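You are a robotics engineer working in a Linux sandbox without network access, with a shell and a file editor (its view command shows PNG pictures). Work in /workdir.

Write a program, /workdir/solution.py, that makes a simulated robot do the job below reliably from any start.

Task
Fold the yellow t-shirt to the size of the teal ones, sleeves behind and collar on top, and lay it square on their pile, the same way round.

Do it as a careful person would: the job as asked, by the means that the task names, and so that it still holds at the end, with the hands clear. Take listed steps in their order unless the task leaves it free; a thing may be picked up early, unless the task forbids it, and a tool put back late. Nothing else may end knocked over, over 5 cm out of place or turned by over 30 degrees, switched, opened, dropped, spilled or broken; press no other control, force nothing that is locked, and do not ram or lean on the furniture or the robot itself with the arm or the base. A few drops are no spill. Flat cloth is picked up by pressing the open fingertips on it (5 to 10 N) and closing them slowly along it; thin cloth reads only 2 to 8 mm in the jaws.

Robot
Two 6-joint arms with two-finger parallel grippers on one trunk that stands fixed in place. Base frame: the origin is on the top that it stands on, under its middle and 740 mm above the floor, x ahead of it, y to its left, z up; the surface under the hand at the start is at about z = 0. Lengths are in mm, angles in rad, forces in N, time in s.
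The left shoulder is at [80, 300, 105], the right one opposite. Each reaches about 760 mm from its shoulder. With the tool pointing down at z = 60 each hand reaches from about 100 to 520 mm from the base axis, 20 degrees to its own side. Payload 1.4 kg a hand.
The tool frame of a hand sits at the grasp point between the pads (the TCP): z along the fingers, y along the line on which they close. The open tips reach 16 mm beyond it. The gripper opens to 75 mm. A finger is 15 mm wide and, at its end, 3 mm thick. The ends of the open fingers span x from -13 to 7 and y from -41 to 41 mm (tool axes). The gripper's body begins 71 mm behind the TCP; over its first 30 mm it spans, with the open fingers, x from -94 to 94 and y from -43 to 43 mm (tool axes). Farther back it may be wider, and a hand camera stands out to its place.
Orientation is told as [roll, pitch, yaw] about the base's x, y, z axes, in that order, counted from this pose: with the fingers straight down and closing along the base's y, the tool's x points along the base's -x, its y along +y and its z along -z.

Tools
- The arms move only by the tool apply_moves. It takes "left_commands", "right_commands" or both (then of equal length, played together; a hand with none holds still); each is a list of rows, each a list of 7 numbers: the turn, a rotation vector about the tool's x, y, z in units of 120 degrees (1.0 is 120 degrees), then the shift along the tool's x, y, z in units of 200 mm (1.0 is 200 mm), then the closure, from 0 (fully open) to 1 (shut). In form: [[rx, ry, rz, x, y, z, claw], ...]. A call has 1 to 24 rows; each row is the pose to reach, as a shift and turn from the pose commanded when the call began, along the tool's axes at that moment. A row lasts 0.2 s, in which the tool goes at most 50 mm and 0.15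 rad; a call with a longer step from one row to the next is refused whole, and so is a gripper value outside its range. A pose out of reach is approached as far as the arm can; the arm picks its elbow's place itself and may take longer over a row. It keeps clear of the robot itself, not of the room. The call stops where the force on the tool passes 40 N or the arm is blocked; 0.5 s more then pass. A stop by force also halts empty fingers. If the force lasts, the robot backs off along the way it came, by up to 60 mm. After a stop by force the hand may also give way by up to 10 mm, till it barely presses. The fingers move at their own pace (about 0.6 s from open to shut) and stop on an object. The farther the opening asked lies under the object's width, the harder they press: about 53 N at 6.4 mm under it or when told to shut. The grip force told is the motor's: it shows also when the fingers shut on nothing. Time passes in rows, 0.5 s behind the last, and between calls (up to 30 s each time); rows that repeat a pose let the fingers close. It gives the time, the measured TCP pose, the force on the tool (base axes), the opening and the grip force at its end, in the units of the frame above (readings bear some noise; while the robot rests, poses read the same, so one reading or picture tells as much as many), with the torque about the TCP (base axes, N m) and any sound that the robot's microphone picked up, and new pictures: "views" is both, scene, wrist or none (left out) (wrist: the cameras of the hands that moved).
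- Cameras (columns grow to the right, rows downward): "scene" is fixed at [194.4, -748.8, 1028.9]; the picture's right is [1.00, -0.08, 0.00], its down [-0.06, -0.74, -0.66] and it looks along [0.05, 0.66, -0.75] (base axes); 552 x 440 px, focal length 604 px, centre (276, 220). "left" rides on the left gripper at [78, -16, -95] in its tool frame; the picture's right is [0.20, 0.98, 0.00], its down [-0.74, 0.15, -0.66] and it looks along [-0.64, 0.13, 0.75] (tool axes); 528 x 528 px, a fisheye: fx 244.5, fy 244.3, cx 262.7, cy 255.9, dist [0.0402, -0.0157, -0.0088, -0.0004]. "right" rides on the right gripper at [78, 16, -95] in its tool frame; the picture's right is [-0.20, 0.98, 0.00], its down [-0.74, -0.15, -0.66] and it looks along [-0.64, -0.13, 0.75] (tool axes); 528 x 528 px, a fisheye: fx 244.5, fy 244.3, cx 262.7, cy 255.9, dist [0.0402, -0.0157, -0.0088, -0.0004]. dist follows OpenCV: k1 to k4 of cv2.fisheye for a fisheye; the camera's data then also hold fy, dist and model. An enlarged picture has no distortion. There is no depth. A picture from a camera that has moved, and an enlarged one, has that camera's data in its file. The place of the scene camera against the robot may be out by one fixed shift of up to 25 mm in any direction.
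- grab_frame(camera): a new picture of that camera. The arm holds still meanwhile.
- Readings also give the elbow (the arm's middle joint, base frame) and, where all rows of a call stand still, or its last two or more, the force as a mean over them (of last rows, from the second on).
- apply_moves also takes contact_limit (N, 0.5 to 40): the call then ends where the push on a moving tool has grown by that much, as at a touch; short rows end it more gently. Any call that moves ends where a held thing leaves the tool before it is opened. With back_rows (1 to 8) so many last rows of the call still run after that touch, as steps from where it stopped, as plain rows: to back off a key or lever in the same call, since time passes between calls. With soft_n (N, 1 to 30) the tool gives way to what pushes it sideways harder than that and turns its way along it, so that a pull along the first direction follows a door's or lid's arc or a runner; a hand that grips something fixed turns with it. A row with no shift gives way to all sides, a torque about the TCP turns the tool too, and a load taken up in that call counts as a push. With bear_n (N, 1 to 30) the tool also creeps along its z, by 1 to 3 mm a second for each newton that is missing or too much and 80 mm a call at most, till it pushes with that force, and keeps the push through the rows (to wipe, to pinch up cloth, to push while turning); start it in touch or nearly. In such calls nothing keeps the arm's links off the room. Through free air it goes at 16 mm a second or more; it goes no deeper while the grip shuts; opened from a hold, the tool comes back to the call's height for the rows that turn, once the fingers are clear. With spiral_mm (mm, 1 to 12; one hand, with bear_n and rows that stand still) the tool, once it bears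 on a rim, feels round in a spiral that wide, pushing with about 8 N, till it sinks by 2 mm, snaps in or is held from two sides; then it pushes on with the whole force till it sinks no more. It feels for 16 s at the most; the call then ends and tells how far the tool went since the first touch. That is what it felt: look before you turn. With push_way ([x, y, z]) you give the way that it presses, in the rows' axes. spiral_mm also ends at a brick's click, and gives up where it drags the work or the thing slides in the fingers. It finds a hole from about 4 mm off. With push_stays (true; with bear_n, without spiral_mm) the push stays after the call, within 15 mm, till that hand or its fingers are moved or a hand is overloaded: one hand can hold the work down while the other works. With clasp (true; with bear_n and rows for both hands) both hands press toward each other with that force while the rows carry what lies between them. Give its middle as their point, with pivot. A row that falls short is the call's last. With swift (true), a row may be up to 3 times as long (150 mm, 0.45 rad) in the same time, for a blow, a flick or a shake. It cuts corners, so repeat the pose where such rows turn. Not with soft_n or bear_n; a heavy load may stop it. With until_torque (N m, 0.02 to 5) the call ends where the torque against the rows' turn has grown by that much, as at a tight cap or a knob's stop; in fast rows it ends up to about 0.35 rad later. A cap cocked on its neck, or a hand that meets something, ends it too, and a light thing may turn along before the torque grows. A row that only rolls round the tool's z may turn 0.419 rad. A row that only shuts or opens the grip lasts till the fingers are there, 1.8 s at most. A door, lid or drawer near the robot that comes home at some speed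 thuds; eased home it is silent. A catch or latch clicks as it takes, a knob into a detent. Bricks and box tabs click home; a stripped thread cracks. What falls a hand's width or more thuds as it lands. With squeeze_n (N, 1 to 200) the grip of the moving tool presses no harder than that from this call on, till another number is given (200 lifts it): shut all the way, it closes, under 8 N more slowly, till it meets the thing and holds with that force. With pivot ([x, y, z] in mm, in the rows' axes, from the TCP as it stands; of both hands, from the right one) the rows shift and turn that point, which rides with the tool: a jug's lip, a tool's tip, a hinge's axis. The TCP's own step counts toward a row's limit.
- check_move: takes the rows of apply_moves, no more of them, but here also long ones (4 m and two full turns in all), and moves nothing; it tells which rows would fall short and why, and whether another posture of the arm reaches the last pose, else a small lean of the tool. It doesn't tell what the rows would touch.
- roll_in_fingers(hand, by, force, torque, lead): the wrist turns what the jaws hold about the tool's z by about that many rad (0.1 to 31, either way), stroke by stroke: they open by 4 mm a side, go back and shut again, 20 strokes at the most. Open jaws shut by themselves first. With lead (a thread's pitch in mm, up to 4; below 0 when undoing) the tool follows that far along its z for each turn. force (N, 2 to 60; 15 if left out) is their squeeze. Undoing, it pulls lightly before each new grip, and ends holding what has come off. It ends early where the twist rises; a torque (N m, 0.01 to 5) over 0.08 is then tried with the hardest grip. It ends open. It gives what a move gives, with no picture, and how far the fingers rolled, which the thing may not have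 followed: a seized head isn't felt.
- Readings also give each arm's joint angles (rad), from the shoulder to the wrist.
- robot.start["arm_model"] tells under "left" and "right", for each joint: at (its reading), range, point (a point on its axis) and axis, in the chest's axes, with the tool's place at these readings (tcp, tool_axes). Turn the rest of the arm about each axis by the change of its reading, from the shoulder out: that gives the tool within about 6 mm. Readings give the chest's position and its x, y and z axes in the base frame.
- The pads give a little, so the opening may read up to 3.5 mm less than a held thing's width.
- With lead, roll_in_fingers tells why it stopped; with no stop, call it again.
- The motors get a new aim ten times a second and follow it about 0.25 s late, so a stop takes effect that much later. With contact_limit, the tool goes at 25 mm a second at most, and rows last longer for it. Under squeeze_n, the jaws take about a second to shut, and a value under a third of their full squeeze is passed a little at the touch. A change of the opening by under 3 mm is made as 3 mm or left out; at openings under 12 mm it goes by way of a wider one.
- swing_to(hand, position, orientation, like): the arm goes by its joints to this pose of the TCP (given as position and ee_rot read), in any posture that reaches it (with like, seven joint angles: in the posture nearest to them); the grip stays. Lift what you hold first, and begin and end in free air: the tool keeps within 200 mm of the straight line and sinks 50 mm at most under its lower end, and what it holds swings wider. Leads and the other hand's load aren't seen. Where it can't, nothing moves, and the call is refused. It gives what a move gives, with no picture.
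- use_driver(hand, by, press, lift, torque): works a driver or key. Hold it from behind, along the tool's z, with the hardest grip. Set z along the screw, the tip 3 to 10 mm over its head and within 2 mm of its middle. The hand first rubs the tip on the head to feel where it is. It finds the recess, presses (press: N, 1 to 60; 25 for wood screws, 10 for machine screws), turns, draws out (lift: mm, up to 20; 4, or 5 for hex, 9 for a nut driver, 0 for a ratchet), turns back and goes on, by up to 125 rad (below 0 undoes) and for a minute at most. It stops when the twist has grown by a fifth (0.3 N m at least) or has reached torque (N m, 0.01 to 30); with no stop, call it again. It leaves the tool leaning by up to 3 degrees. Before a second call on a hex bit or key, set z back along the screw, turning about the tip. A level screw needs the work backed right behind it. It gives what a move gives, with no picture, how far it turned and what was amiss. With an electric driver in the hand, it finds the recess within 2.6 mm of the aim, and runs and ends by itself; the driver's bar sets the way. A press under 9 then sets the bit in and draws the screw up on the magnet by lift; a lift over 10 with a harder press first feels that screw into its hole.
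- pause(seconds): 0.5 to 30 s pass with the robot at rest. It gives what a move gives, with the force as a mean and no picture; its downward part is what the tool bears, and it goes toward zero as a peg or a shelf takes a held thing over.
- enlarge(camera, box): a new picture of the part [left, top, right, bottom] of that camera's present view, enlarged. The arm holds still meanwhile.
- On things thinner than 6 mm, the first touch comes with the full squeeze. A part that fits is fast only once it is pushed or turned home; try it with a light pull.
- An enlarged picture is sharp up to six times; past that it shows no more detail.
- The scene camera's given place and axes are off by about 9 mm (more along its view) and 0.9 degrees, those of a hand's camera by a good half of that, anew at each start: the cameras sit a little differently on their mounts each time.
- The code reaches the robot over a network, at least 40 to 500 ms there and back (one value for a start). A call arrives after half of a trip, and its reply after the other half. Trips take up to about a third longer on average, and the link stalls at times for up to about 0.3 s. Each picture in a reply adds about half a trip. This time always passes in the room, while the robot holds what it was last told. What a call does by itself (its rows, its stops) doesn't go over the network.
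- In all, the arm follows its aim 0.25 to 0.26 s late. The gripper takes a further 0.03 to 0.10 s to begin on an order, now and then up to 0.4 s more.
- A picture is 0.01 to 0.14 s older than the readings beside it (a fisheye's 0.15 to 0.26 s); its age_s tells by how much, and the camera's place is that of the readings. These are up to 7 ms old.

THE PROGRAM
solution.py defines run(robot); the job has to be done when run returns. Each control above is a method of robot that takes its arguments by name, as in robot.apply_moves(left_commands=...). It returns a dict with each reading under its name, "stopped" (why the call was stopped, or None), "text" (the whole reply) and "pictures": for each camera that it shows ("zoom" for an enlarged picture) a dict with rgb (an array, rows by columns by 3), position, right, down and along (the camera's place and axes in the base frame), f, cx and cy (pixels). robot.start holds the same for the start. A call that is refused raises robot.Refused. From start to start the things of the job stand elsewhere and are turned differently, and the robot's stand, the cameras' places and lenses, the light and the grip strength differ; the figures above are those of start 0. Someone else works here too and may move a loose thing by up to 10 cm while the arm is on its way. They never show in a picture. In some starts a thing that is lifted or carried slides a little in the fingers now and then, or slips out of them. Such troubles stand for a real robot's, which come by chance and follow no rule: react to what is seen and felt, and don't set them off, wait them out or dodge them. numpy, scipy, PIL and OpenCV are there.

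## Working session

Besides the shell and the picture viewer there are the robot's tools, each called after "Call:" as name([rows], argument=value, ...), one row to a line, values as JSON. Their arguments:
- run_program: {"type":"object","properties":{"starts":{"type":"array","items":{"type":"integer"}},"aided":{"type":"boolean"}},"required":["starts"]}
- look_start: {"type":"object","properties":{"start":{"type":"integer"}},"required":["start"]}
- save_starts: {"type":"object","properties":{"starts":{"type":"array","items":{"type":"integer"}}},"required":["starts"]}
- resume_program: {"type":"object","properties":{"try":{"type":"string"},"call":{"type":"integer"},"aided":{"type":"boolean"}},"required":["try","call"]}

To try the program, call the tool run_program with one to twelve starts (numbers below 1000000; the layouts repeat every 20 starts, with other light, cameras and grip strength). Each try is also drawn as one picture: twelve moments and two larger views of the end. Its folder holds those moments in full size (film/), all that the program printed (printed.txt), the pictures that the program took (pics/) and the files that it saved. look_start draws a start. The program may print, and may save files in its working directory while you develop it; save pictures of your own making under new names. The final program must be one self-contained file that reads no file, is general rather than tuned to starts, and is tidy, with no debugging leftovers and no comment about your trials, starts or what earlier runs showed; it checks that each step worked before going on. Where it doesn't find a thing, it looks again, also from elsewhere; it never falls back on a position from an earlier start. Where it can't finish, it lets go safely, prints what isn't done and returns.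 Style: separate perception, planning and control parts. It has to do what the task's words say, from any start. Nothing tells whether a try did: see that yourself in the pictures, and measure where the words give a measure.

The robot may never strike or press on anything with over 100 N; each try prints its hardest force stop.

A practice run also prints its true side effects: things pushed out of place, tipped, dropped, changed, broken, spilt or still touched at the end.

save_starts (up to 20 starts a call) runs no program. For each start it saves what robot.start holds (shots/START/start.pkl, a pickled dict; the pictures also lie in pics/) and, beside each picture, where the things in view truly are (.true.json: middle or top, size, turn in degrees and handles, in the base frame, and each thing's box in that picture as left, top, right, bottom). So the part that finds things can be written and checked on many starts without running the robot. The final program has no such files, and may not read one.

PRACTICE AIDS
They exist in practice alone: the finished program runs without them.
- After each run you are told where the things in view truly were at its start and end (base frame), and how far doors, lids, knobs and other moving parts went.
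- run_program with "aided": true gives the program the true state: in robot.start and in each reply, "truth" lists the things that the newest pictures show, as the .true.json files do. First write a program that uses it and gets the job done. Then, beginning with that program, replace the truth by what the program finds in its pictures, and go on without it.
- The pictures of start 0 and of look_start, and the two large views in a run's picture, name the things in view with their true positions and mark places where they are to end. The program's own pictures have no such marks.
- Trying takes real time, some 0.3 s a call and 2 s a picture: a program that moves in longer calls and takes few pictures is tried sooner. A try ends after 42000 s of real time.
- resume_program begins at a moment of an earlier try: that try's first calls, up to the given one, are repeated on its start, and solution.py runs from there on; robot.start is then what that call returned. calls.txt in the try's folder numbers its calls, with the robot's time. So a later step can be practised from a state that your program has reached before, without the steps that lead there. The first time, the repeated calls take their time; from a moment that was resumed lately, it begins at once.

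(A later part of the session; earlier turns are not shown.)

```bash
cd /workdir; cat src/a_geom.py src/b_calib.py
```

```text
"""Folds a crumpled t-shirt with two arms and lays it on a pile of folded ones.

Lengths are in mm, angles in rad, in the robot's base frame; the table top is z = 0.
"""
import copy
import itertools
import math
from dataclasses import dataclass, replace

import cv2
import numpy as np
from scipy.ndimage import gaussian_filter1d, map_coordinates, minimum_filter1d
from scipy.optimize import least_squares
from scipy.spatial.transform import Rotation

LEFT, RIGHT = HANDS = ("left", "right")
DOWN = np.diag([-1.0, 1.0, -1.0])
UP = np.array([0.0, 0.0, 1.0])
FINGER_TIP = np.array([0.0, 0.0, 16.0])
CAMERA_SPOT = np.array([78.0, 0.0, -95.0])
JOINTS = [0, 1, 3, 4, 5, 6]
FULL_OPENING = 75.0


class Trouble(Exception):
    """A step did not work out; the text says which."""


class OutOfReach(Trouble):
    """The arms cannot do what was planned."""


# --------------------------------------------------------------------------------------
# Geometry
# --------------------------------------------------------------------------------------

def wrap(angle):
    return (angle + math.pi) % (2 * math.pi) - math.pi


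def unit(v):
    v = np.asarray(v, float)
    return v / (np.linalg.norm(v, axis=-1, keepdims=True) + 1e-12)


def heading(v):
    return np.arctan2(v[1], v[0])


def direction(angle):
    return np.array([np.cos(angle), np.sin(angle)])


def across(v):
    """The plane vector turned a quarter turn counter-clockwise."""
    v = np.asarray(v, float)
    return np.stack([-v[..., 1], v[..., 0]], -1)


def at_height(p, z):
    return np.array([p[0], p[1], z], float)


def about(axis, angle):
    """Rotation about the coordinate axis 0, 1 or 2."""
    c, s = math.cos(angle), math.sin(angle)
    i, j = (axis + 1) % 3, (axis + 2) % 3
    R = np.eye(3)
    R[i, i], R[i, j], R[j, i], R[j, j] = c, -s, s, c
    return R


def turned(rotvec):
    return Rotation.from_rotvec(rotvec).as_matrix()


def from_rpy(rpy):
    return Rotation.from_euler("xyz", rpy).as_matrix() @ DOWN


def to_rpy(R):
    return Rotation.from_matrix(R @ DOWN).as_euler("xyz")


def attitude(yaw, lean):
    """Tool axes: turned by yaw about the vertical, then leaned so the fingers point along the plane vector lean."""
    yaw, lean = np.asarray(yaw, float), np.asarray(lean, float)
    shape = np.broadcast_shapes(yaw.shape, lean.shape[:-1])
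    yaw, lean = np.broadcast_to(yaw, shape).ravel(), np.broadcast_to(lean, shape + (2,)).reshape(-1, 2)
    zero = np.zeros_like(yaw)
    R = turned(np.c_[lean[:, 1], -lean[:, 0], zero]) @ turned(np.c_[zero, zero, yaw]) @ DOWN
    return R.reshape(shape + (3, 3))


def yaw_and_lean(R):
    lean = unit(R[:2, 2]) * math.acos(np.clip(-R[2, 2], -1, 1))
    upright = turned([-lean[1], lean[0], 0.0]) @ R @ DOWN
    return heading(upright[:2, 0]), lean


class Kinematics:
    """Closed-form model of one arm, with its measures taken from the robot's own arm model.

    As built it is the model behind the readings; amended with calibrated errors it tells where the arm truly is."""

    JOINT_STIFFNESS = np.array([80.0, 80.0, 80.0, 10.0, 10.0, 10.0])  # N m / rad
    FLEX = np.radians([0.0, -0.18, 0.27, 0.68, 0.18, 0.72])  # unread bending for each N m of the arm's weight
    SLACK = np.radians([0.0, 0.5, -0.58, 0.64, 0.12, 0.0])  # unread play, taken up by that weight
    SHOULDER_SETBACK = 8.8

    def __init__(self, model, chest):
        points = np.array(model["point"])[JOINTS] + chest
        at = np.array(model["at"])[JOINTS]
        tool = np.array(model["tool_axes"]).T
        self.limits = np.array(model["range"])[JOINTS]
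        self.side = -math.copysign(1.0, model["axis"][0][2])
        self.foot, self.tilt = at_height(points[0], 0.0), np.eye(3)
        self.shoulder_r = np.linalg.norm(points[1, :2] - points[0, :2])
        self.shoulder_z = points[1, 2]
        self.upper = np.linalg.norm(points[2] - points[1])
        fore = points[3] - points[2]
        self.fore = np.linalg.norm(fore)
        self.fore_bend = math.atan2(np.linalg.norm(fore[:2]), fore[2]) - at[1] - at[2]
        self.neck = (points[4] - points[3]) @ tool[:, 2]
        self.hand = tool.T @ (np.array(model["tcp"]) + chest - points[3] - self.neck * tool[:, 2])
        self.hand[1] = 0.0
        self.offset = np.zeros(6)  # true joint angles less their readings
        self.nominal = copy.copy(self)

    def amend(self, errors):
        """errors: six joint offsets, the foot's shift, and its tilt about x and y."""
        self.offset = errors[:6]
        self.foot = self.nominal.foot + errors[6:9]
        self.tilt = about(0, errors[9]) @ about(1, errors[10])
        self.shoulder_r = self.nominal.shoulder_r - self.SHOULDER_SETBACK

    @property
    def base(self):
        return self.foot[:2]

    def chain(self, q):
        """Shoulder, elbow, forearm's end, wrist centre, TCP and the tool's axes."""
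        turn = self.tilt @ about(2, -self.side * q[0])
        out, up = turn[:, 0], turn[:, 2]
        shoulder = self.foot + self.shoulder_z * up + self.shoulder_r * out
        elbow = shoulder + self.upper * (math.sin(q[1]) * out + math.cos(q[1]) * up)
        slope = q[1] + q[2] + self.fore_bend
        knuckle = elbow + self.fore * (math.sin(slope) * out + math.cos(slope) * up)
        frame = turn @ about(1, q[1] + q[2] + q[3] - math.pi)
        wrist = knuckle - self.neck * frame[:, 2]
        R = frame @ about(0, self.side * (q[4] - math.pi / 2)) @ about(2, self.side * q[5]) @ DOWN
        return shoulder, elbow, knuckle, wrist, wrist + R @ self.hand, R

    def forward(self, q):
        return self.chain(q)[4:]

    def tip(self, q):
        p, R = self.forward(q)
        return p + R @ FINGER_TIP

    def sag(self, q):
        """How far the arm's own weight turns each joint without its reading showing it."""
        def energy(angles):
            _, elbow, knuckle, wrist, _, R = self.nominal.chain(angles)
            return 9.81e-3 * (0.95 * elbow + 0.45 * knuckle + 1.2 * wrist + R @ (7.0, 0.0, 56.0))[2]

        level = energy(q)
        torque = np.array([level - energy(q + 1e-4 * e) for e in np.eye(6)]) / 1e-4
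        return self.FLEX * torque + self.SLACK * np.tanh(torque / 0.1)

    def true_angles(self, readings):
        return readings + self.offset + self.sag(readings)

    def readings_for(self, q):
        return q - self.offset - self.sag(q - self.offset)

    def inverse(self, p, R):
        """Joint angles for any array of TCP poses; the elbow stays straight where the pose is too far."""
        w = (np.asarray(p) - R @ self.hand - self.foot) @ self.tilt
        azimuth = np.arctan2(w[..., 1], w[..., 0])
        c, s = np.cos(azimuth)[..., None], np.sin(azimuth)[..., None]
        M = self.tilt.T @ R @ DOWN
        out, side = c * M[..., 0, :] + s * M[..., 1, :], c * M[..., 1, :] - s * M[..., 0, :]
        tilt = np.arcsin(np.clip(-side[..., 2], -1, 1))
        pitch = np.arctan2(out[..., 2], M[..., 2, 2])
        pitch = np.where(pitch > 1.5, pitch - 2 * math.pi, pitch)
        roll = np.arctan2(side[..., 0], side[..., 1])
        r = np.hypot(w[..., 0], w[..., 1]) + self.neck * np.sin(pitch) - self.shoulder_r
        z = w[..., 2] + self.neck * np.cos(pitch) - self.shoulder_z
        cosine = (r * r + z * z - self.upper ** 2 - self.fore ** 2) / (2 * self.upper * self.fore)
        bend = np.arccos(np.clip(cosine, -1, 1))
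        lift = np.arctan2(r, z) - np.arctan2(self.fore * np.sin(bend), self.upper + self.fore * np.cos(bend))
        elbow = bend - self.fore_bend
        return np.stack([-self.side * azimuth, lift, elbow, pitch + math.pi - lift - elbow,
                         self.side * tilt + math.pi / 2, self.side * roll], -1)

    def reach(self, tip, R):
        """Joint angles that put the fingertips there, and how far that is from being easy to reach (0: it is)."""
        p = np.asarray(tip) - R @ FINGER_TIP
        q = self.inverse(p, R)
        low, high = self.limits[:, 0] + 0.06, self.limits[:, 1] - 0.06
        low[1], low[2], high[2] = -0.85, 0.55, 2.7
        read = q - self.offset
        strain = (np.maximum(low - read, 0) + np.maximum(read - high, 0)).sum(-1)
        stretch = np.linalg.norm(p - R @ self.hand - self.foot - self.shoulder_z * UP, axis=-1)
        strain += np.maximum(stretch - self.upper - self.fore - self.neck, 0) / 100
        camera = p + R @ CAMERA_SPOT
        strain += np.maximum(38 - camera[..., 2], 0) / 100
        return q, strain

    def give(self, q, force):
        """The joints' deflection under a force at the fingertips."""
        tip = self.tip(q)
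        jacobian = np.array([self.tip(q + 1e-4 * e) - tip for e in np.eye(6)]) / 1e-4 / 1000
        return jacobian @ force / self.JOINT_STIFFNESS

    def azimuth(self, p):
        return heading((np.asarray(p)[..., :2] - self.base).T)


# --------------------------------------------------------------------------------------
# Perception: cameras and their calibration
# --------------------------------------------------------------------------------------

SHUT_HAND_OUTLINE = [[(265, 222), (175, 345), (112, 378), (115, 450), (160, 480), (160, 528), (325, 528),
                      (330, 480), (405, 450), (405, 410), (355, 400), (345, 345)]]
OPEN_HAND_OUTLINE = [[(188, 208), (40, 335), (100, 420), (165, 415), (195, 212)],
                     [(335, 232), (310, 400), (410, 430), (450, 390), (435, 340)],
                     [(95, 390), (450, 385), (410, 470), (325, 490), (325, 528), (160, 528), (110, 460)]]


class View:
    """One picture of a hand's fisheye camera, with the camera's pose."""

    def __init__(self, reply, hand, kinematics):
        picture = reply["pictures"][hand]
        self.hand, self.kinematics = hand, kinematics
        self.rgb = np.ascontiguousarray(picture["rgb"])
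        self.grey = cv2.GaussianBlur(self.rgb.astype(np.float32).mean(2), (0, 0), 0.7)
        self.focal = np.array([picture["f"], picture["fy"]])
        self.centre = np.array([picture["cx"], picture["cy"]])
        self.distortion = np.r_[np.asarray(picture["dist"])[::-1], 1.0]
        self.opening = reply[hand + "_gripper_width"]
        self.hidden = self._hidden()
        self.position = np.array(picture["position"], float)
        self.axes = Rotation.from_matrix(np.array([picture[k] for k in ("right", "down", "along")]).T).as_matrix()
        self.q = np.array(reply[hand + "_joint angles"])[JOINTS]
        self.sag = kinematics.sag(self.q)
        tcp, tool = kinematics.nominal.forward(self.q)
        self.mount = tool.T @ (self.position - tcp), tool.T @ self.axes

    def _hidden(self):
        """Pixels behind the camera's own hand or outside the lens's circle."""
        rows, cols = self.grey.shape
        mask = np.zeros((rows, cols), np.uint8)
        for outline in SHUT_HAND_OUTLINE if self.opening < 10 else OPEN_HAND_OUTLINE:
            cv2.fillPoly(mask, [np.array(outline)], 1)
        mask = cv2.dilate(mask if self.hand == LEFT else mask[:, ::-1].copy(), np.ones((29, 29)))
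        v, u = np.mgrid[:rows, :cols]
        mask[np.hypot(u - self.centre[0], v - self.centre[1]) > 1.08 * self.focal[0]] = 1
        mask[:3] = mask[-3:] = mask[:, :3] = mask[:, -3:] = 1
        return mask

    def correct(self, mount_error):
        """Sets the camera's pose from the amended arm model and the shift and turn of its mount."""
        self.tcp, self.tool = self.kinematics.forward(self.q + self.kinematics.offset + self.sag)
        self.position = self.tcp + self.tool @ (self.mount[0] + mount_error[:3])
        self.axes = self.tool @ self.mount[1] @ turned(mount_error[3:])

    def project(self, points, axes=None):
        v = (np.asarray(points, float) - self.position) @ (self.axes if axes is None else axes)
        r = np.hypot(v[..., 0], v[..., 1]) + 1e-9
        theta = np.minimum(np.arctan2(r, v[..., 2]), 1.4)
        return v[..., :2] * (theta * np.polyval(self.distortion, theta ** 2) / r)[..., None] * self.focal + self.centre

    def rays(self, pixels):
        m = (np.asarray(pixels, float) - self.centre) / self.focal
        bent = theta = np.linalg.norm(m, axis=-1, keepdims=True) + 1e-9
        for _ in range(5):
            theta = bent / np.polyval(self.distortion, theta ** 2)
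        return np.concatenate([m * np.sin(theta) / bent, np.cos(theta)], -1) @ self.axes.T

    def on_plane(self, pixels, z):
        rays = self.rays(pixels)
        return self.position + rays * ((z - self.position[2]) / rays[..., 2:])


def sample(image, pixels, order=1):
    return map_coordinates(image, [pixels[..., 1], pixels[..., 0]], order=order, mode="nearest")


def softened(gaps, scale):
    """Residuals whose squares grow only linearly beyond the scale, so that outliers count less."""
    return gaps / (1 + (gaps / scale) ** 2) ** 0.25


class Calibration:
    """Finds each arm's errors and its camera's mount from the arms' foot plates,
    the straightness of the table's front edge and the hand's own fingertips."""

    # For each arm: joint offsets, the foot's shift and tilt, the camera mount's shift and turn.
    USUAL = np.r_[np.radians([0.0, 2.35, -1.28, -0.95, 0.0, 0.0]), 4.0, 0.0, 1.0, 0.0, -0.017, np.zeros(6)]
    SPREAD = np.r_[np.radians([0.6, 0.6, 0.5, 2.5, 1.5, 1.8]), 10.0, 2.0, 2.0, 0.004, 0.008,
                   5.0, 4.0, 5.0, 0.007, 0.007, 0.007]
    WOBBLE = np.array([0.5, 0.5, 0.5, 0.0015, 0.0015, 0.0015])  # of a camera's pose from one posture to the next
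    PIXEL_NOISE = 0.25
    PLATE = (35.0, 100.0)  # half the depth and half the width of a foot plate
    TIP_CORNER = (3.7, 2.6, 16.0)  # a fingertip's visible corner: tool x, y beyond the jaw's face, z

    def __init__(self, kinematics):
        self.kinematics = kinematics
        self.table_edge = None  # x at y = 0, and slant
        self.edges, self.tips = {}, []
        self._adopt({hand: self.USUAL for hand in HANDS})
        deep, wide = self.PLATE
        marks = []
        for arm, s in itertools.product(kinematics.values(), (1, -1)):
            x, y = arm.nominal.base
            marks += [(x + deep, y + s * k, 1, 0) for k in np.linspace(46, wide - 12, 6)]
            marks += [(x - deep, y + s * k, -1, 0) for k in np.linspace(62, wide - 12, 3)]
            marks += [(x + k, y + s * wide, 0, s) for k in np.linspace(11 - deep, deep - 11, 7)]
        self.plate_marks = np.array(marks)

    def _adopt(self, errors):
        self.errors = errors
        for hand in HANDS:
            self.kinematics[hand].amend(errors[hand][:11])

    def _place(self, view):
        view.correct(self.errors[view.hand][11:])

    def _marks(self, edge):
        """Points on the landmarks' edges, the way to their brighter side, and which are the plates'."""
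        y = np.arange(-660.0, 661.0, 40.0)
        marks = np.vstack([self.plate_marks, np.c_[edge[0] + edge[1] * y, y, -np.ones_like(y), 0 * y]])
        zero = np.zeros(len(marks))
        return np.c_[marks[:, :2], zero], np.c_[marks[:, 2:], zero], np.arange(len(marks)) < len(self.plate_marks)

    @staticmethod
    def _normals(view, points, bright, axes):
        pixels = view.project(points, axes)
        normals = unit(across(view.project(points + np.cross(bright, UP), axes) - pixels))
        towards = np.sum(normals * (view.project(points + bright, axes) - pixels), -1, keepdims=True)
        return pixels, normals * np.sign(towards)

    def _search(self, view, span):
        """The camera's axes, turned by up to span, under which the landmarks best meet the picture's edges."""
        blurred = cv2.GaussianBlur(view.grey, (0, 0), 2.0)
        slope = np.dstack([cv2.Sobel(blurred, cv2.CV_32F, 1, 0), cv2.Sobel(blurred, cv2.CV_32F, 0, 1)])
        slope[view.hidden > 0] = 0

        def scores(edge, plates, candidates):
            points, bright, is_plate = self._marks(edge)
            points, bright = points[is_plate == plates], bright[is_plate == plates]
            normals = self._normals(view, points, bright, view.axes)[1]
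            pixels = np.clip(view.project(points, candidates).round().astype(int), 0, len(slope) - 1)
            return np.clip((slope[pixels[..., 1], pixels[..., 0]] * normals).sum(-1), -20, 70).sum(-1)

        steps = np.arange(-span, span + 1e-6, 0.014)
        candidates = turned(np.array(list(itertools.product(steps, repeat=3)))) @ view.axes
        known = self.table_edge is not None
        edges = [self.table_edge] if known else [np.array([x, 0.0]) for x in np.arange(350.0, 760.0, 6.0)]
        on_plates = scores(edges[0], True, candidates)
        best = np.argsort(-on_plates)[:len(candidates) if known else 300]
        total = np.array([on_plates[best] + scores(edge, False, candidates[best]) for edge in edges])
        i, j = np.unravel_index(total.argmax(), total.shape)
        self.table_edge = edges[i]
        return candidates[best[j]]

    def _measure(self, view, axes, span):
        """For each landmark in sight: its index, the pixel of the edge found near it and that edge's normal."""
        points, bright, _ = self._marks(self.table_edge)
        pixels, normals = self._normals(view, points, bright, axes)
        steps = np.arange(-span - 1.0, span + 1.01, 0.5)
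        lines = pixels[:, None] + steps[:, None] * normals[:, None]
        profile = sample(view.grey, lines)
        rise = profile[:, 4:] - profile[:, :-4]
        peak, row = rise.argmax(1), np.arange(len(points))
        inner = np.clip(peak, 1, rise.shape[1] - 2)
        a, b, c = (rise[row, inner + k] for k in (-1, 0, 1))
        shift = steps[2:-2][inner] + 0.25 * (a - c) / np.minimum(a - 2 * b + c, -1e-6)
        good = (peak == inner) & (b > 14) & ~sample(view.hidden, lines, 0).any(1)
        good &= np.linalg.norm(points - view.position, axis=1) < 950
        return row[good], (pixels + shift[:, None] * normals)[good], normals[good]

    def _tip_corners(self, view):
        x, beyond, z = self.TIP_CORNER
        return view.tcp + np.array([[x, s * (view.opening / 2 + beyond), z] for s in (1, -1)]) @ view.tool.T

    def add_fingertips(self, view):
        """Uses the open fingertips, where they stand out dark against the table."""
        self._place(view)
        brightness = cv2.GaussianBlur(view.rgb.max(2).astype(np.float32), (0, 0), 0.7)
        for k, pixel in enumerate(view.project(self._tip_corners(view))):
            u, v = pixel.astype(int) - 24
            window = brightness[v:v + 68, u:u + 49]
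            dark, light = np.percentile(window, [2, 60])
            labels = cv2.connectedComponents((window < (dark + light) / 2).astype(np.uint8))[1]
            rows, cols = np.nonzero((labels == np.bincount(labels[-1], labels[-1] > 0).argmax()) & (labels > 0))
            if light - dark > 40 and len(rows) and rows.min() > 1:
                self.tips.append((view, k, np.array([u + cols[rows <= rows.min() + 2].mean(), v + rows.min()])))

    @staticmethod
    def _gaps(view, points, found):
        index, pixels, normals = found
        return np.sum((view.project(points[index]) - pixels) * normals, 1)

    def _align(self, view, spans, freedom):
        """Moves the camera alone till the landmarks fit.

        Returns the edges that fit then, and weights for their gaps that allow for the camera's wobble."""
        points, position, axes = self._marks(self.table_edge)[0], view.position, view.axes

        def gaps(x):
            move = x * self.WOBBLE
            view.position, view.axes = position + move[:3], turned(move[3:]) @ axes
            return self._gaps(view, points, found)

        def residuals(x):
            return np.r_[x / freedom, softened(gaps(x), max(span / 4, 1))]

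        x = np.zeros(6)
        for span in spans:
            found = self._measure(view, view.axes, span)
            x = least_squares(residuals, x, max_nfev=6).x
            misfit = gaps(x)
        found = [part[np.abs(misfit) < 0.7] for part in found]
        wobble = np.array([gaps(x + e) for e in np.eye(6)]) - gaps(x)
        noise = wobble.T @ wobble + self.PIXEL_NOISE ** 2 * np.eye(wobble.shape[1])
        return found, np.linalg.inv(np.linalg.cholesky(noise))

    def _solve(self):
        scale = np.r_[self.SPREAD, self.SPREAD, 100.0, 0.002]
        prior = np.r_[self.USUAL, self.USUAL, self.table_edge[0], 0.0]

        def residuals(x):
            values = prior + x * scale
            self._adopt(dict(zip(HANDS, values[:-2].reshape(2, -1))))
            self.table_edge = values[-2:]
            points = self._marks(self.table_edge)[0]
            for view in {*self.edges, *(tip[0] for tip in self.tips)}:
                self._place(view)
            gaps = [weights @ self._gaps(view, points, found) for view, (found, weights) in self.edges.items()]
            gaps += [view.project(self._tip_corners(view)[k]) - pixel for view, k, pixel in self.tips]
            return np.r_[x, softened(np.concatenate(gaps), 2.0)]

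        start = (np.r_[self.errors[LEFT], self.errors[RIGHT], self.table_edge] - prior) / scale
        residuals(least_squares(residuals, start, max_nfev=5).x)

    def solve(self, wide_views, other_views):
        """Returns the share of the views that agree with the solution. The wide views need no good first guess."""
        for k, view in enumerate(wide_views):
            self._place(view)
            found = self._measure(view, self._search(view, 0.14 if k < 2 else 0.098), 5)
            self.edges[view] = found, np.eye(len(found[0]))
            self._solve()
        for view in wide_views + other_views:
            fits = []
            for search in (False, True):
                self._place(view)
                if search:
                    view.axes = self._search(view, 0.056)
                fits.append(self._align(view, (12, 8, 5, 3), 30))
            self.edges[view] = max(fits, key=lambda fit: len(fit[1]))
        self._solve()
        for view in self.edges:
            self.edges[view] = self._align(view, (5, 3), 10)
        self._solve()
        points = self._marks(self.table_edge)[0]
        return np.mean([len(found[0]) > 10 and np.median(np.abs(self._gaps(view, points, found))) < 1.2
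                        for view, (found, _) in self.edges.items()])

    def view(self, reply, hand):
        """A calibrated view, trimmed on the landmarks that it shows."""
        view = View(reply, hand, self.kinematics[hand])
        self._place(view)
        self._align(view, (4, 3), 0.5)
        return view
```

```bash
cd /workdir; cat src/c_percept.py src/e_motion.py
```

```text
# --------------------------------------------------------------------------------------
# Perception: the shirt and the pile
# --------------------------------------------------------------------------------------

class TopView:
    """Hand-camera pictures laid on a level plane, one cell for each CELL mm; rows run along x, columns along y."""

    CELL = 1.5
    CORNER = np.array([10.0, -480.0])
    SHAPE = (380, 800)

    def __init__(self, views, z=0.0, strict=False):
        """With strict, a cell counts as yellow only if it does in every view: tall folds then cast no false outline."""
        cells = self.place(np.stack(np.indices(self.SHAPE), -1))
        points = np.dstack([cells, np.full(self.SHAPE, z)])
        colours, weights = [], []
        for view in views:
            pixels = view.project(points).astype(np.float32)
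            seen = cv2.remap(view.hidden, pixels, None, cv2.INTER_NEAREST, borderValue=1) == 0
            colour = cv2.remap(view.rgb, pixels, None, cv2.INTER_LINEAR).astype(np.float32)
            grey = colour[seen & (np.ptp(colour, axis=2) < 0.3 * colour.max(2)) & (colour.min(2) > 90)]
            colours.append(colour / (np.median(grey, 0) if len(grey) > 500 else 200.0))
            rays = points - view.position
            weights.append(seen * (1e5 * np.abs(rays[..., 2]) / np.linalg.norm(rays, axis=2) ** 3) ** 2)
        colours, weights = np.array(colours), np.array(weights)
        self.seen = weights.sum(0) > 0
        self.colour = (colours * weights[..., None]).sum(0) / (weights.sum(0)[..., None] + 1e-12)
        self.yellow = self._yellow(self.colour)
        if strict:
            self.yellow = np.where(weights > 0, self._yellow(colours), self.yellow).min(0)

    @staticmethod
    def _yellow(colour):
        r, g, b = np.moveaxis(colour, -1, 0)
        return (np.minimum((r + g) / 2, r) - b) / (np.maximum(r, g) + 0.1)

    def place(self, cells):
        return self.CORNER + self.CELL * np.asarray(cells)

    def at(self, image, points):
        return sample(image, ((np.asarray(points) - self.CORNER) / self.CELL)[..., ::-1])

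    def shirt(self):
        return self._shape(self.yellow, 0.3)

    def pile(self):
        r, g, b = np.moveaxis(self.colour, -1, 0)
        return self._shape((np.minimum(g, 1.3 * b) - r - 2 * np.maximum(b - 1.15 * g, 0)) / (g + 0.1), 0.3)

    def printed(self):
        """Places of the cells that show the red print on the shirt's chest."""
        r, g, _ = np.moveaxis(self.colour, -1, 0)
        cloth, hue = cv2.erode((self.yellow > 0.3).astype(np.uint8), np.ones((3, 3))) > 0, g / (r + 1e-3)
        if not cloth.any():
            return np.zeros((0, 2))
        red = cloth & (hue < 0.84 * np.median(hue[cloth])) & (r > 0.55 * np.median(r[cloth]))
        return self.place(np.argwhere(red & (cv2.blur(red.astype(np.float32), (21, 21)) > 0.08)))

    def _shape(self, score, level):
        """The largest patch where the score passes the level, or None."""
        mask = (cv2.GaussianBlur(score.astype(np.float32), (0, 0), 0.7) > level).astype(np.uint8)
        mask = cv2.morphologyEx(mask, cv2.MORPH_CLOSE, np.ones((3, 3)))
        contours = cv2.findContours(mask, cv2.RETR_EXTERNAL, cv2.CHAIN_APPROX_NONE)[0]
        largest = max(contours, key=cv2.contourArea, default=None)
        if largest is None or cv2.contourArea(largest) * self.CELL ** 2 < 5000:
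            return None
        return Outline(self.place(largest[:, 0, ::-1]))


class Outline:
    """A closed outline, counter-clockwise, with a point every STEP mm."""

    STEP = 2.0

    def __init__(self, points):
        points = gaussian_filter1d(np.asarray(points, float), 1.2, axis=0, mode="wrap")
        signed = np.sum(across(points) * np.roll(points, -1, 0)) / 2
        points = np.vstack([points, points[:1]])[::1 if signed > 0 else -1]
        gone = np.r_[0, np.cumsum(np.linalg.norm(np.diff(points, axis=0), axis=1))]
        self.points = np.array([np.interp(np.arange(0, gone[-1], self.STEP), gone, c) for c in points.T]).T
        self.normals = -across(unit(np.roll(self.points, -3, 0) - np.roll(self.points, 3, 0)))
        self.area = abs(signed)

    def depth(self, point):
        """How far inside the outline a point lies; negative outside."""
        return cv2.pointPolygonTest(self.points.astype(np.float32), tuple(map(float, point)), True)

    def corners(self, reach=22.0, widest=2.2):
        """Convex corners: their tip, the way into the cloth and their angle."""
        k = round(reach / self.STEP)
        ahead, behind = (unit(np.roll(self.points, s, 0) - self.points) for s in (-k, k))
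        angle = np.arctan2((across(ahead) * behind).sum(1), (ahead * behind).sum(1)) % (2 * math.pi)
        tips = np.nonzero((angle == minimum_filter1d(angle, k + 1, mode="wrap")) & (angle < widest))[0]
        return [(self.points[i], unit(ahead[i] + behind[i]), angle[i]) for i in tips]

    def exit(self, origin, way):
        """How far a ray from inside runs till it last leaves the outline."""
        offset = self.points - origin
        side, along = offset @ across(way), offset @ way
        crossings = along[(side * np.roll(side, 1) <= 0) & (along > 0)]
        if not len(crossings):
            raise Trouble("the shirt does not lie where it was laid")
        return crossings.max()

    def side(self, outward, near=None, within=25.0):
        """The straight side that faces about that way: a point on it, its outward normal and its length."""
        points = self.points[self.normals @ outward > 0.8]
        if near is not None:
            points = points[np.abs((points - near) @ outward) < within]
        if len(points) < 8:
            raise Trouble("the shirt shows no straight edge where one should be")
        normals = np.array([direction(heading(outward) + a) for a in np.linspace(-0.35, 0.35, 71)])
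        offsets = points @ normals.T
        support = (np.abs(offsets[:, None] - offsets[::3]) < 3).sum(0)
        i, j = np.unravel_index(support.argmax(), support.shape)
        points = points[np.abs(offsets[:, j] - offsets[3 * i, j]) < 4]
        normal = np.linalg.svd(points - points.mean(0))[2][1]
        return points.mean(0), normal * np.sign(normal @ outward), len(points) * self.STEP


@dataclass
class Oblong:
    """A flat piece of cloth: the middle of its lower end, the way to its collar, its length and its width."""
    foot: np.ndarray
    axis: np.ndarray
    length: float
    width: float
    top: float = 0.0

    def at(self, along, leftward=0.0):
        return self.foot + along * self.axis + leftward * across(self.axis)


def oblong_of(outline, axis, foot=None):
    """Fits the two long sides and the lower end of an outline whose collar lies about that way."""
    (a, normal_a, length_a), (b, normal_b, length_b) = (outline.side(s * across(axis)) for s in (1, -1))
    axis = -across(unit(normal_a * length_a - normal_b * length_b))
    end = outline.side(-axis, foot)[0]
    foot = (a + b) / 2 + (end - (a + b) / 2) @ axis * axis
    return Oblong(foot, axis, np.percentile((outline.points - foot) @ axis, 99.5), (a - b) @ across(axis))


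def half_of(outline, axis):
    """Fits the fold and the short sides next to it, of a shirt folded across with its collar about that way."""
    end, outward, _ = outline.side(-axis)
    offsets = outline.points - end
    along, leftward = offsets @ -outward, offsets @ across(-outward)
    beside = leftward[(along > 15) & (along < 45)]
    left, right = np.median(beside[beside > beside.mean()]), np.median(beside[beside < beside.mean()])
    return Oblong(end + (left + right) / 2 * across(-outward), -outward, np.percentile(along, 99.5), left - right)


def hems_of(outline, shortest=290.0, longest=345.0):
    """Straight edges of about the hem's length between two square corners, as oblongs of no length."""
    found = []
    for (a, into_a, _), (b, into_b, _) in itertools.permutations(outline.corners(reach=40.0, widest=2.1), 2):
        width, along = np.linalg.norm(b - a), unit(b - a)
        inward = across(along)
        if not shortest < width < longest or min(into_a @ (inward + along), into_b @ (inward - along)) < 1.25:
            continue
        if max(abs(outline.depth(p)) for p in np.linspace(a, b, 12)) < 16:
            found.append(Oblong((a + b) / 2, inward, 0.0, width))
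    return found


def pile_of(outline, top):
    """The top one of the folded shirts; its collar is at the end with the notch."""
    box = cv2.boxPoints(cv2.minAreaRect(outline.points.astype(np.float32))).astype(float)
    lengthwise = max(box[1] - box[0], box[2] - box[1], key=np.linalg.norm)
    notches = {s: outline.depth(box.mean(0) + s * lengthwise / 2) for s in (1, -1)}
    return replace(oblong_of(outline, unit(lengthwise) * min(notches, key=notches.get)), top=top)


# --------------------------------------------------------------------------------------
# Planning: arm paths
# --------------------------------------------------------------------------------------

ROLL_LIMIT = 1.95
HOVER = 45.0
WRIST_LENGTH = 170.0
SAFE_GAP = 28.0
EITHER_WAY = (0.0, 0.3, -0.3, 0.6, -0.6)
TOWARD_CORNERS = (0.0, -0.25, 0.3, 0.6, 0.9)

# An arm's hull as rods: link (upper arm, forearm, wrist, tool), both ends in that link's axes, radius.
HULL = np.array([[0, -5, 0, -5, -5, 0, 260, 50], [1, -75, 45, 5, -60, 0, 250, 50],
                 [2, 20, -5, 0, 75, 0, -55, 30], [2, 75, 5, -80, -10, 5, -60, 30],
                 [3, -35, -25, -140, -95, 0, -110, 6], [3, -100, 25, -60, 85, -35, -110, 5],
                 [3, 95, -5, -105, 55, -10, -160, 4], [3, -10, 10, 20, -60, -5, -100, 5],
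                 [3, -90, -45, -65, -15, 55, -65, 7], [3, -15, -50, -70, 0, -20, 16, 5],
                 [3, 5, 40, -60, -5, 30, 16, 4]])
BALLS = np.linspace(HULL[:, 1:4], HULL[:, 4:7], 5, axis=1).reshape(-1, 3)
BALL_LINKS, BALL_RADII = np.repeat(HULL[:, 0], 5), np.repeat(HULL[:, 7], 5)
BALL_BODY = (BALL_LINKS == 2) | (BALL_LINKS == 3) & (BALLS[:, 2] < -50)


def hull(arm, q):
    """Centres of the balls that cover an arm in this posture."""
    shoulder, elbow, knuckle, _, tcp, tool = arm.chain(q)
    turn = about(2, -arm.side * q[0])
    pitches = np.cumsum(q[1:4]) - (0, 0, math.pi)
    axes = np.array([turn @ about(1, pitch) for pitch in pitches] + [tool]) * (1, arm.side, 1)
    return np.array([shoulder, elbow, knuckle, tcp])[BALL_LINKS] + np.einsum("nij,nj->ni", axes[BALL_LINKS], BALLS)


def gap_between(left, right):
    """The least gap between two arms' hulls, over any number of moments."""
    squares = (left ** 2).sum(-1)[..., None] + (right ** 2).sum(-1)[..., None, :] - 2 * left @ right.swapaxes(-1, -2)
    return (np.sqrt(np.maximum(squares, 0)) - BALL_RADII[:, None] - BALL_RADII).min()


def gap_to_trunk(arm, balls):
    """The least gap of the wrist and hand to the trunk's pole and to the arm's own shoulder."""
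    outer, radii = balls[..., BALL_LINKS > 1, :], BALL_RADII[BALL_LINKS > 1]
    pole = np.linalg.norm(outer[..., :2], axis=-1) - 35
    shoulder = np.hypot(np.linalg.norm(outer[..., :2] - arm.base, axis=-1), np.maximum(outer[..., 2] - 200, 0)) - 40
    return (np.minimum(pole, shoulder) - radii).min()


def gap_to_pile(pile, balls):
    """The least gap of the wrist and hand, fingers aside, to the pile."""
    offsets = balls[..., BALL_BODY, :2] - pile.at(pile.length / 2)
    beside = np.abs(offsets @ np.c_[pile.axis, across(pile.axis)]) - (pile.length / 2 + 10, pile.width / 2 + 10)
    outside = np.maximum(np.concatenate([beside, balls[..., BALL_BODY, 2:] - pile.top], -1), 0)
    return (np.linalg.norm(outside, axis=-1) - BALL_RADII[BALL_BODY]).min()


def free_pose(arm, point, yaw):
    """Joint angles for a point in free air, with the least lean that reaches it."""
    azimuth = arm.azimuth(point)
    leans = np.arange(0.0, 2.2, 0.04)
    yaw = azimuth + np.clip(wrap(yaw - azimuth), -ROLL_LIMIT, ROLL_LIMIT)
    q, strain = arm.reach(point, attitude(yaw, leans[:, None] * direction(azimuth)))
    return q[np.argmin(100 * strain + leans)]


def sweep(arm, points, yaws, leans):
    """Joint path through dense points. The tool keeps the given leans, but for what reach demands on top.

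    Also returns the path's cost."""
    radial = unit(points[:, :2] - arm.base)
    extra = 0.06 * np.arange(-12, 37)
    cost = 100 * arm.reach(points[:, None], attitude(yaws[:, None], leans[:, None] + extra[:, None] * radial[:, None]))[1]
    cost += 0.04 * np.abs(extra) * (1 + 20 * (points[:, 2:] < points[-1, 2] + 15))
    change = 10 * (extra[:, None] - extra) ** 2
    total, back = 1e6 * np.abs(extra), []
    for row in cost[1:]:
        options = total + change
        back.append(options.argmin(1))
        total = options.min(1) + row
    chosen = [total.argmin()]
    for step in reversed(back):
        chosen.append(step[chosen[-1]])
    smooth = np.convolve(np.pad(extra[chosen[::-1]], 1, "edge"), np.ones(3) / 3, "valid")
    path, strain = arm.reach(points, attitude(yaws, leans + smooth[:, None] * radial))
    return path, 0.02 * total.min() + 100 * max(strain.max() - 0.03, 0)


@dataclass
class Bar:
    """The line between the two hands' fingertips, as a station on their way."""
    middle: np.ndarray
    z: float
    heading: float  # from the right hand to the left
    span: float
    pace: float = 0.8  # on the way here
    rest: int = 0  # rows to wait here
    tilt: float = 0.0  # how far the fingers point to the bar's right

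    @classmethod
    def between(cls, points, z, **more):
        line = points[LEFT] - points[RIGHT]
        return cls((points[LEFT] + points[RIGHT]) / 2, z, heading(line), float(np.linalg.norm(line)), **more)

    def end(self, hand):
        return np.asarray(self.middle) + direction(self.heading) * self.span / (2 if hand == LEFT else -2)


class Course:
    """Joint paths for both hands from a pinch at the first station through all the others.

    The jaws close across the bar, or turned from that by as small a swerve as reach and the other arm allow."""

    def __init__(self, kinematics, stations, pile, swerves=EITHER_WAY):
        self.kinematics, self.stations, self.pile = kinematics, stations, pile
        swerves = swerves if isinstance(swerves, dict) else {hand: swerves for hand in HANDS}
        table = np.array([[*s.middle, s.z, s.heading, s.span, s.tilt] for s in stations])
        table[:, 3] = np.unwrap(table[:, 3])
        lengths = np.linalg.norm(np.diff(table, axis=0) * (1, 1, 1, 200, 0.5, 100), axis=1)
        counts = np.ceil(lengths / 18 + 1e-6).astype(int)
        self.marks = np.r_[0, np.cumsum(counts)]
        self.table = np.array([np.interp(np.arange(self.marks[-1] + 1), self.marks, column) for column in table.T]).T
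        options = {hand: sorted(self._options(hand, swerves[hand]), key=lambda option: option[0]) for hand in HANDS}
        self.cost, best = math.inf, None
        for left, right in sorted(itertools.product(*options.values()), key=lambda pair: pair[0][0] + pair[1][0]):
            if left[0] + right[0] >= self.cost:
                break
            gap = gap_between(left[3], right[3])
            cost = left[0] + right[0] + max(SAFE_GAP + 10 - gap, 0) ** 2 / 100
            if cost < self.cost:
                self.cost, self.gap, best = cost, gap, (left, right)
        if self.cost > 12:
            raise OutOfReach("the hands cannot take the cloth that way")
        self.paths = {hand: option[1] for hand, option in zip(HANDS, best)}
        self.hover = {hand: option[2] for hand, option in zip(HANDS, best)}

    def _options(self, hand, swerves):
        """Yields cost, path, hovering posture and hull along the way for each way to hold this hand."""
        arm, table = self.kinematics[hand], self.table
        along = direction(table[:, 3]).T
        inward, tilts = along * (-1 if hand == LEFT else 1), -across(along) * table[:, 5:]
        points = np.c_[table[:, :2] - inward * table[:, 4:5] / 2, table[:, 2]]
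        settled = np.clip(np.arange(len(points)) / 8, 0, 1)[:, None]
        aloft = np.interp(np.arange(len(points)), (self.marks[1], len(points) / 2), (0, 1))
        for flip, swerve, spread in itertools.product((0, math.pi), swerves, (0.0, 0.3, 0.6)):
            yaw = table[0, 3] + flip + (swerve if hand == LEFT else -swerve)
            leans = np.linspace(-0.75, 0.75, 31)[:, None] * direction(yaw)
            axes = attitude(yaw, leans)
            hovers, strain = arm.reach(points[0] + HOVER * UP, axes)
            strain += arm.reach(points[0], axes)[1]
            k = np.argmin(100 * strain + np.linalg.norm(leans - spread * inward[0], axis=1))
            if strain[k] > 0.02:
                continue
            wished = (1 - settled) * leans[k] + settled * spread * inward + tilts
            azimuth = arm.azimuth(points[:, :2] - 0.5 * WRIST_LENGTH * wished)
            roll = wrap(yaw - azimuth[0]) + table[:, 3] - table[0, 3] - (azimuth - azimuth[0])
            limit = ROLL_LIMIT + (1 - settled[:, 0]) * max(abs(roll[0]) - ROLL_LIMIT, 0)
            for twist in (0.0, 0.5, -0.5):
                held = np.clip(roll + twist * aloft, -limit, limit)
                path, cost = sweep(arm, points, azimuth + held, wished)
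                balls = np.array([hull(arm, q) for q in (hovers[k], *path[::3], path[-1])])
                cost += 2 * swerve ** 2 + 1.5 * (leans[k] ** 2).sum() + 0.3 * spread + 2 * (roll - held)[-1] ** 2
                for gap in gap_to_trunk(arm, balls), gap_to_pile(self.pile, balls):
                    cost += max(SAFE_GAP - gap, 0) ** 2 / 100
                yield cost, path, hovers[k], balls

    def leg(self, k):
        """The paths from station k - 1 to station k."""
        return {hand: path[self.marks[k - 1] + 1:self.marks[k] + 1] for hand, path in self.paths.items()}


def free_way(kinematics, starts, goals, park):
    """Postures to pass, along straight lines in joint space, so that the arms keep clear and the hands stay high."""
    def margin(way):
        hulls, lowest = {}, math.inf
        for hand, arm in kinematics.items():
            stops = [posture[hand] for posture in (starts, *way)]
            path = np.vstack([np.linspace(a, b, 12) for a, b in zip(stops, stops[1:])])
            hulls[hand] = np.array([hull(arm, q) for q in path])
            heights = hulls[hand][:, BALL_LINKS == 3, 2].min(1)
            lowest = min(lowest, heights.min() - min(heights[0], heights[-1], 90) + SAFE_GAP + 10,
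                         gap_to_trunk(arm, hulls[hand]) + 10)
        return min(lowest, gap_between(hulls[LEFT], hulls[RIGHT]))

    ways = [[goals]]
    for first, second in (HANDS, HANDS[::-1]):
        ways.append([{first: goals[first], second: starts[second]}, goals])
    for first, second in (HANDS, HANDS[::-1]):
        aside = {first: starts[first], second: park}
        ways.append([aside, {first: goals[first], second: park}, goals])
    margins = []
    for way in ways:
        margins.append(margin(way))
        if margins[-1] > SAFE_GAP - 5:
            break
    return ways[int(np.argmax(margins))]
```

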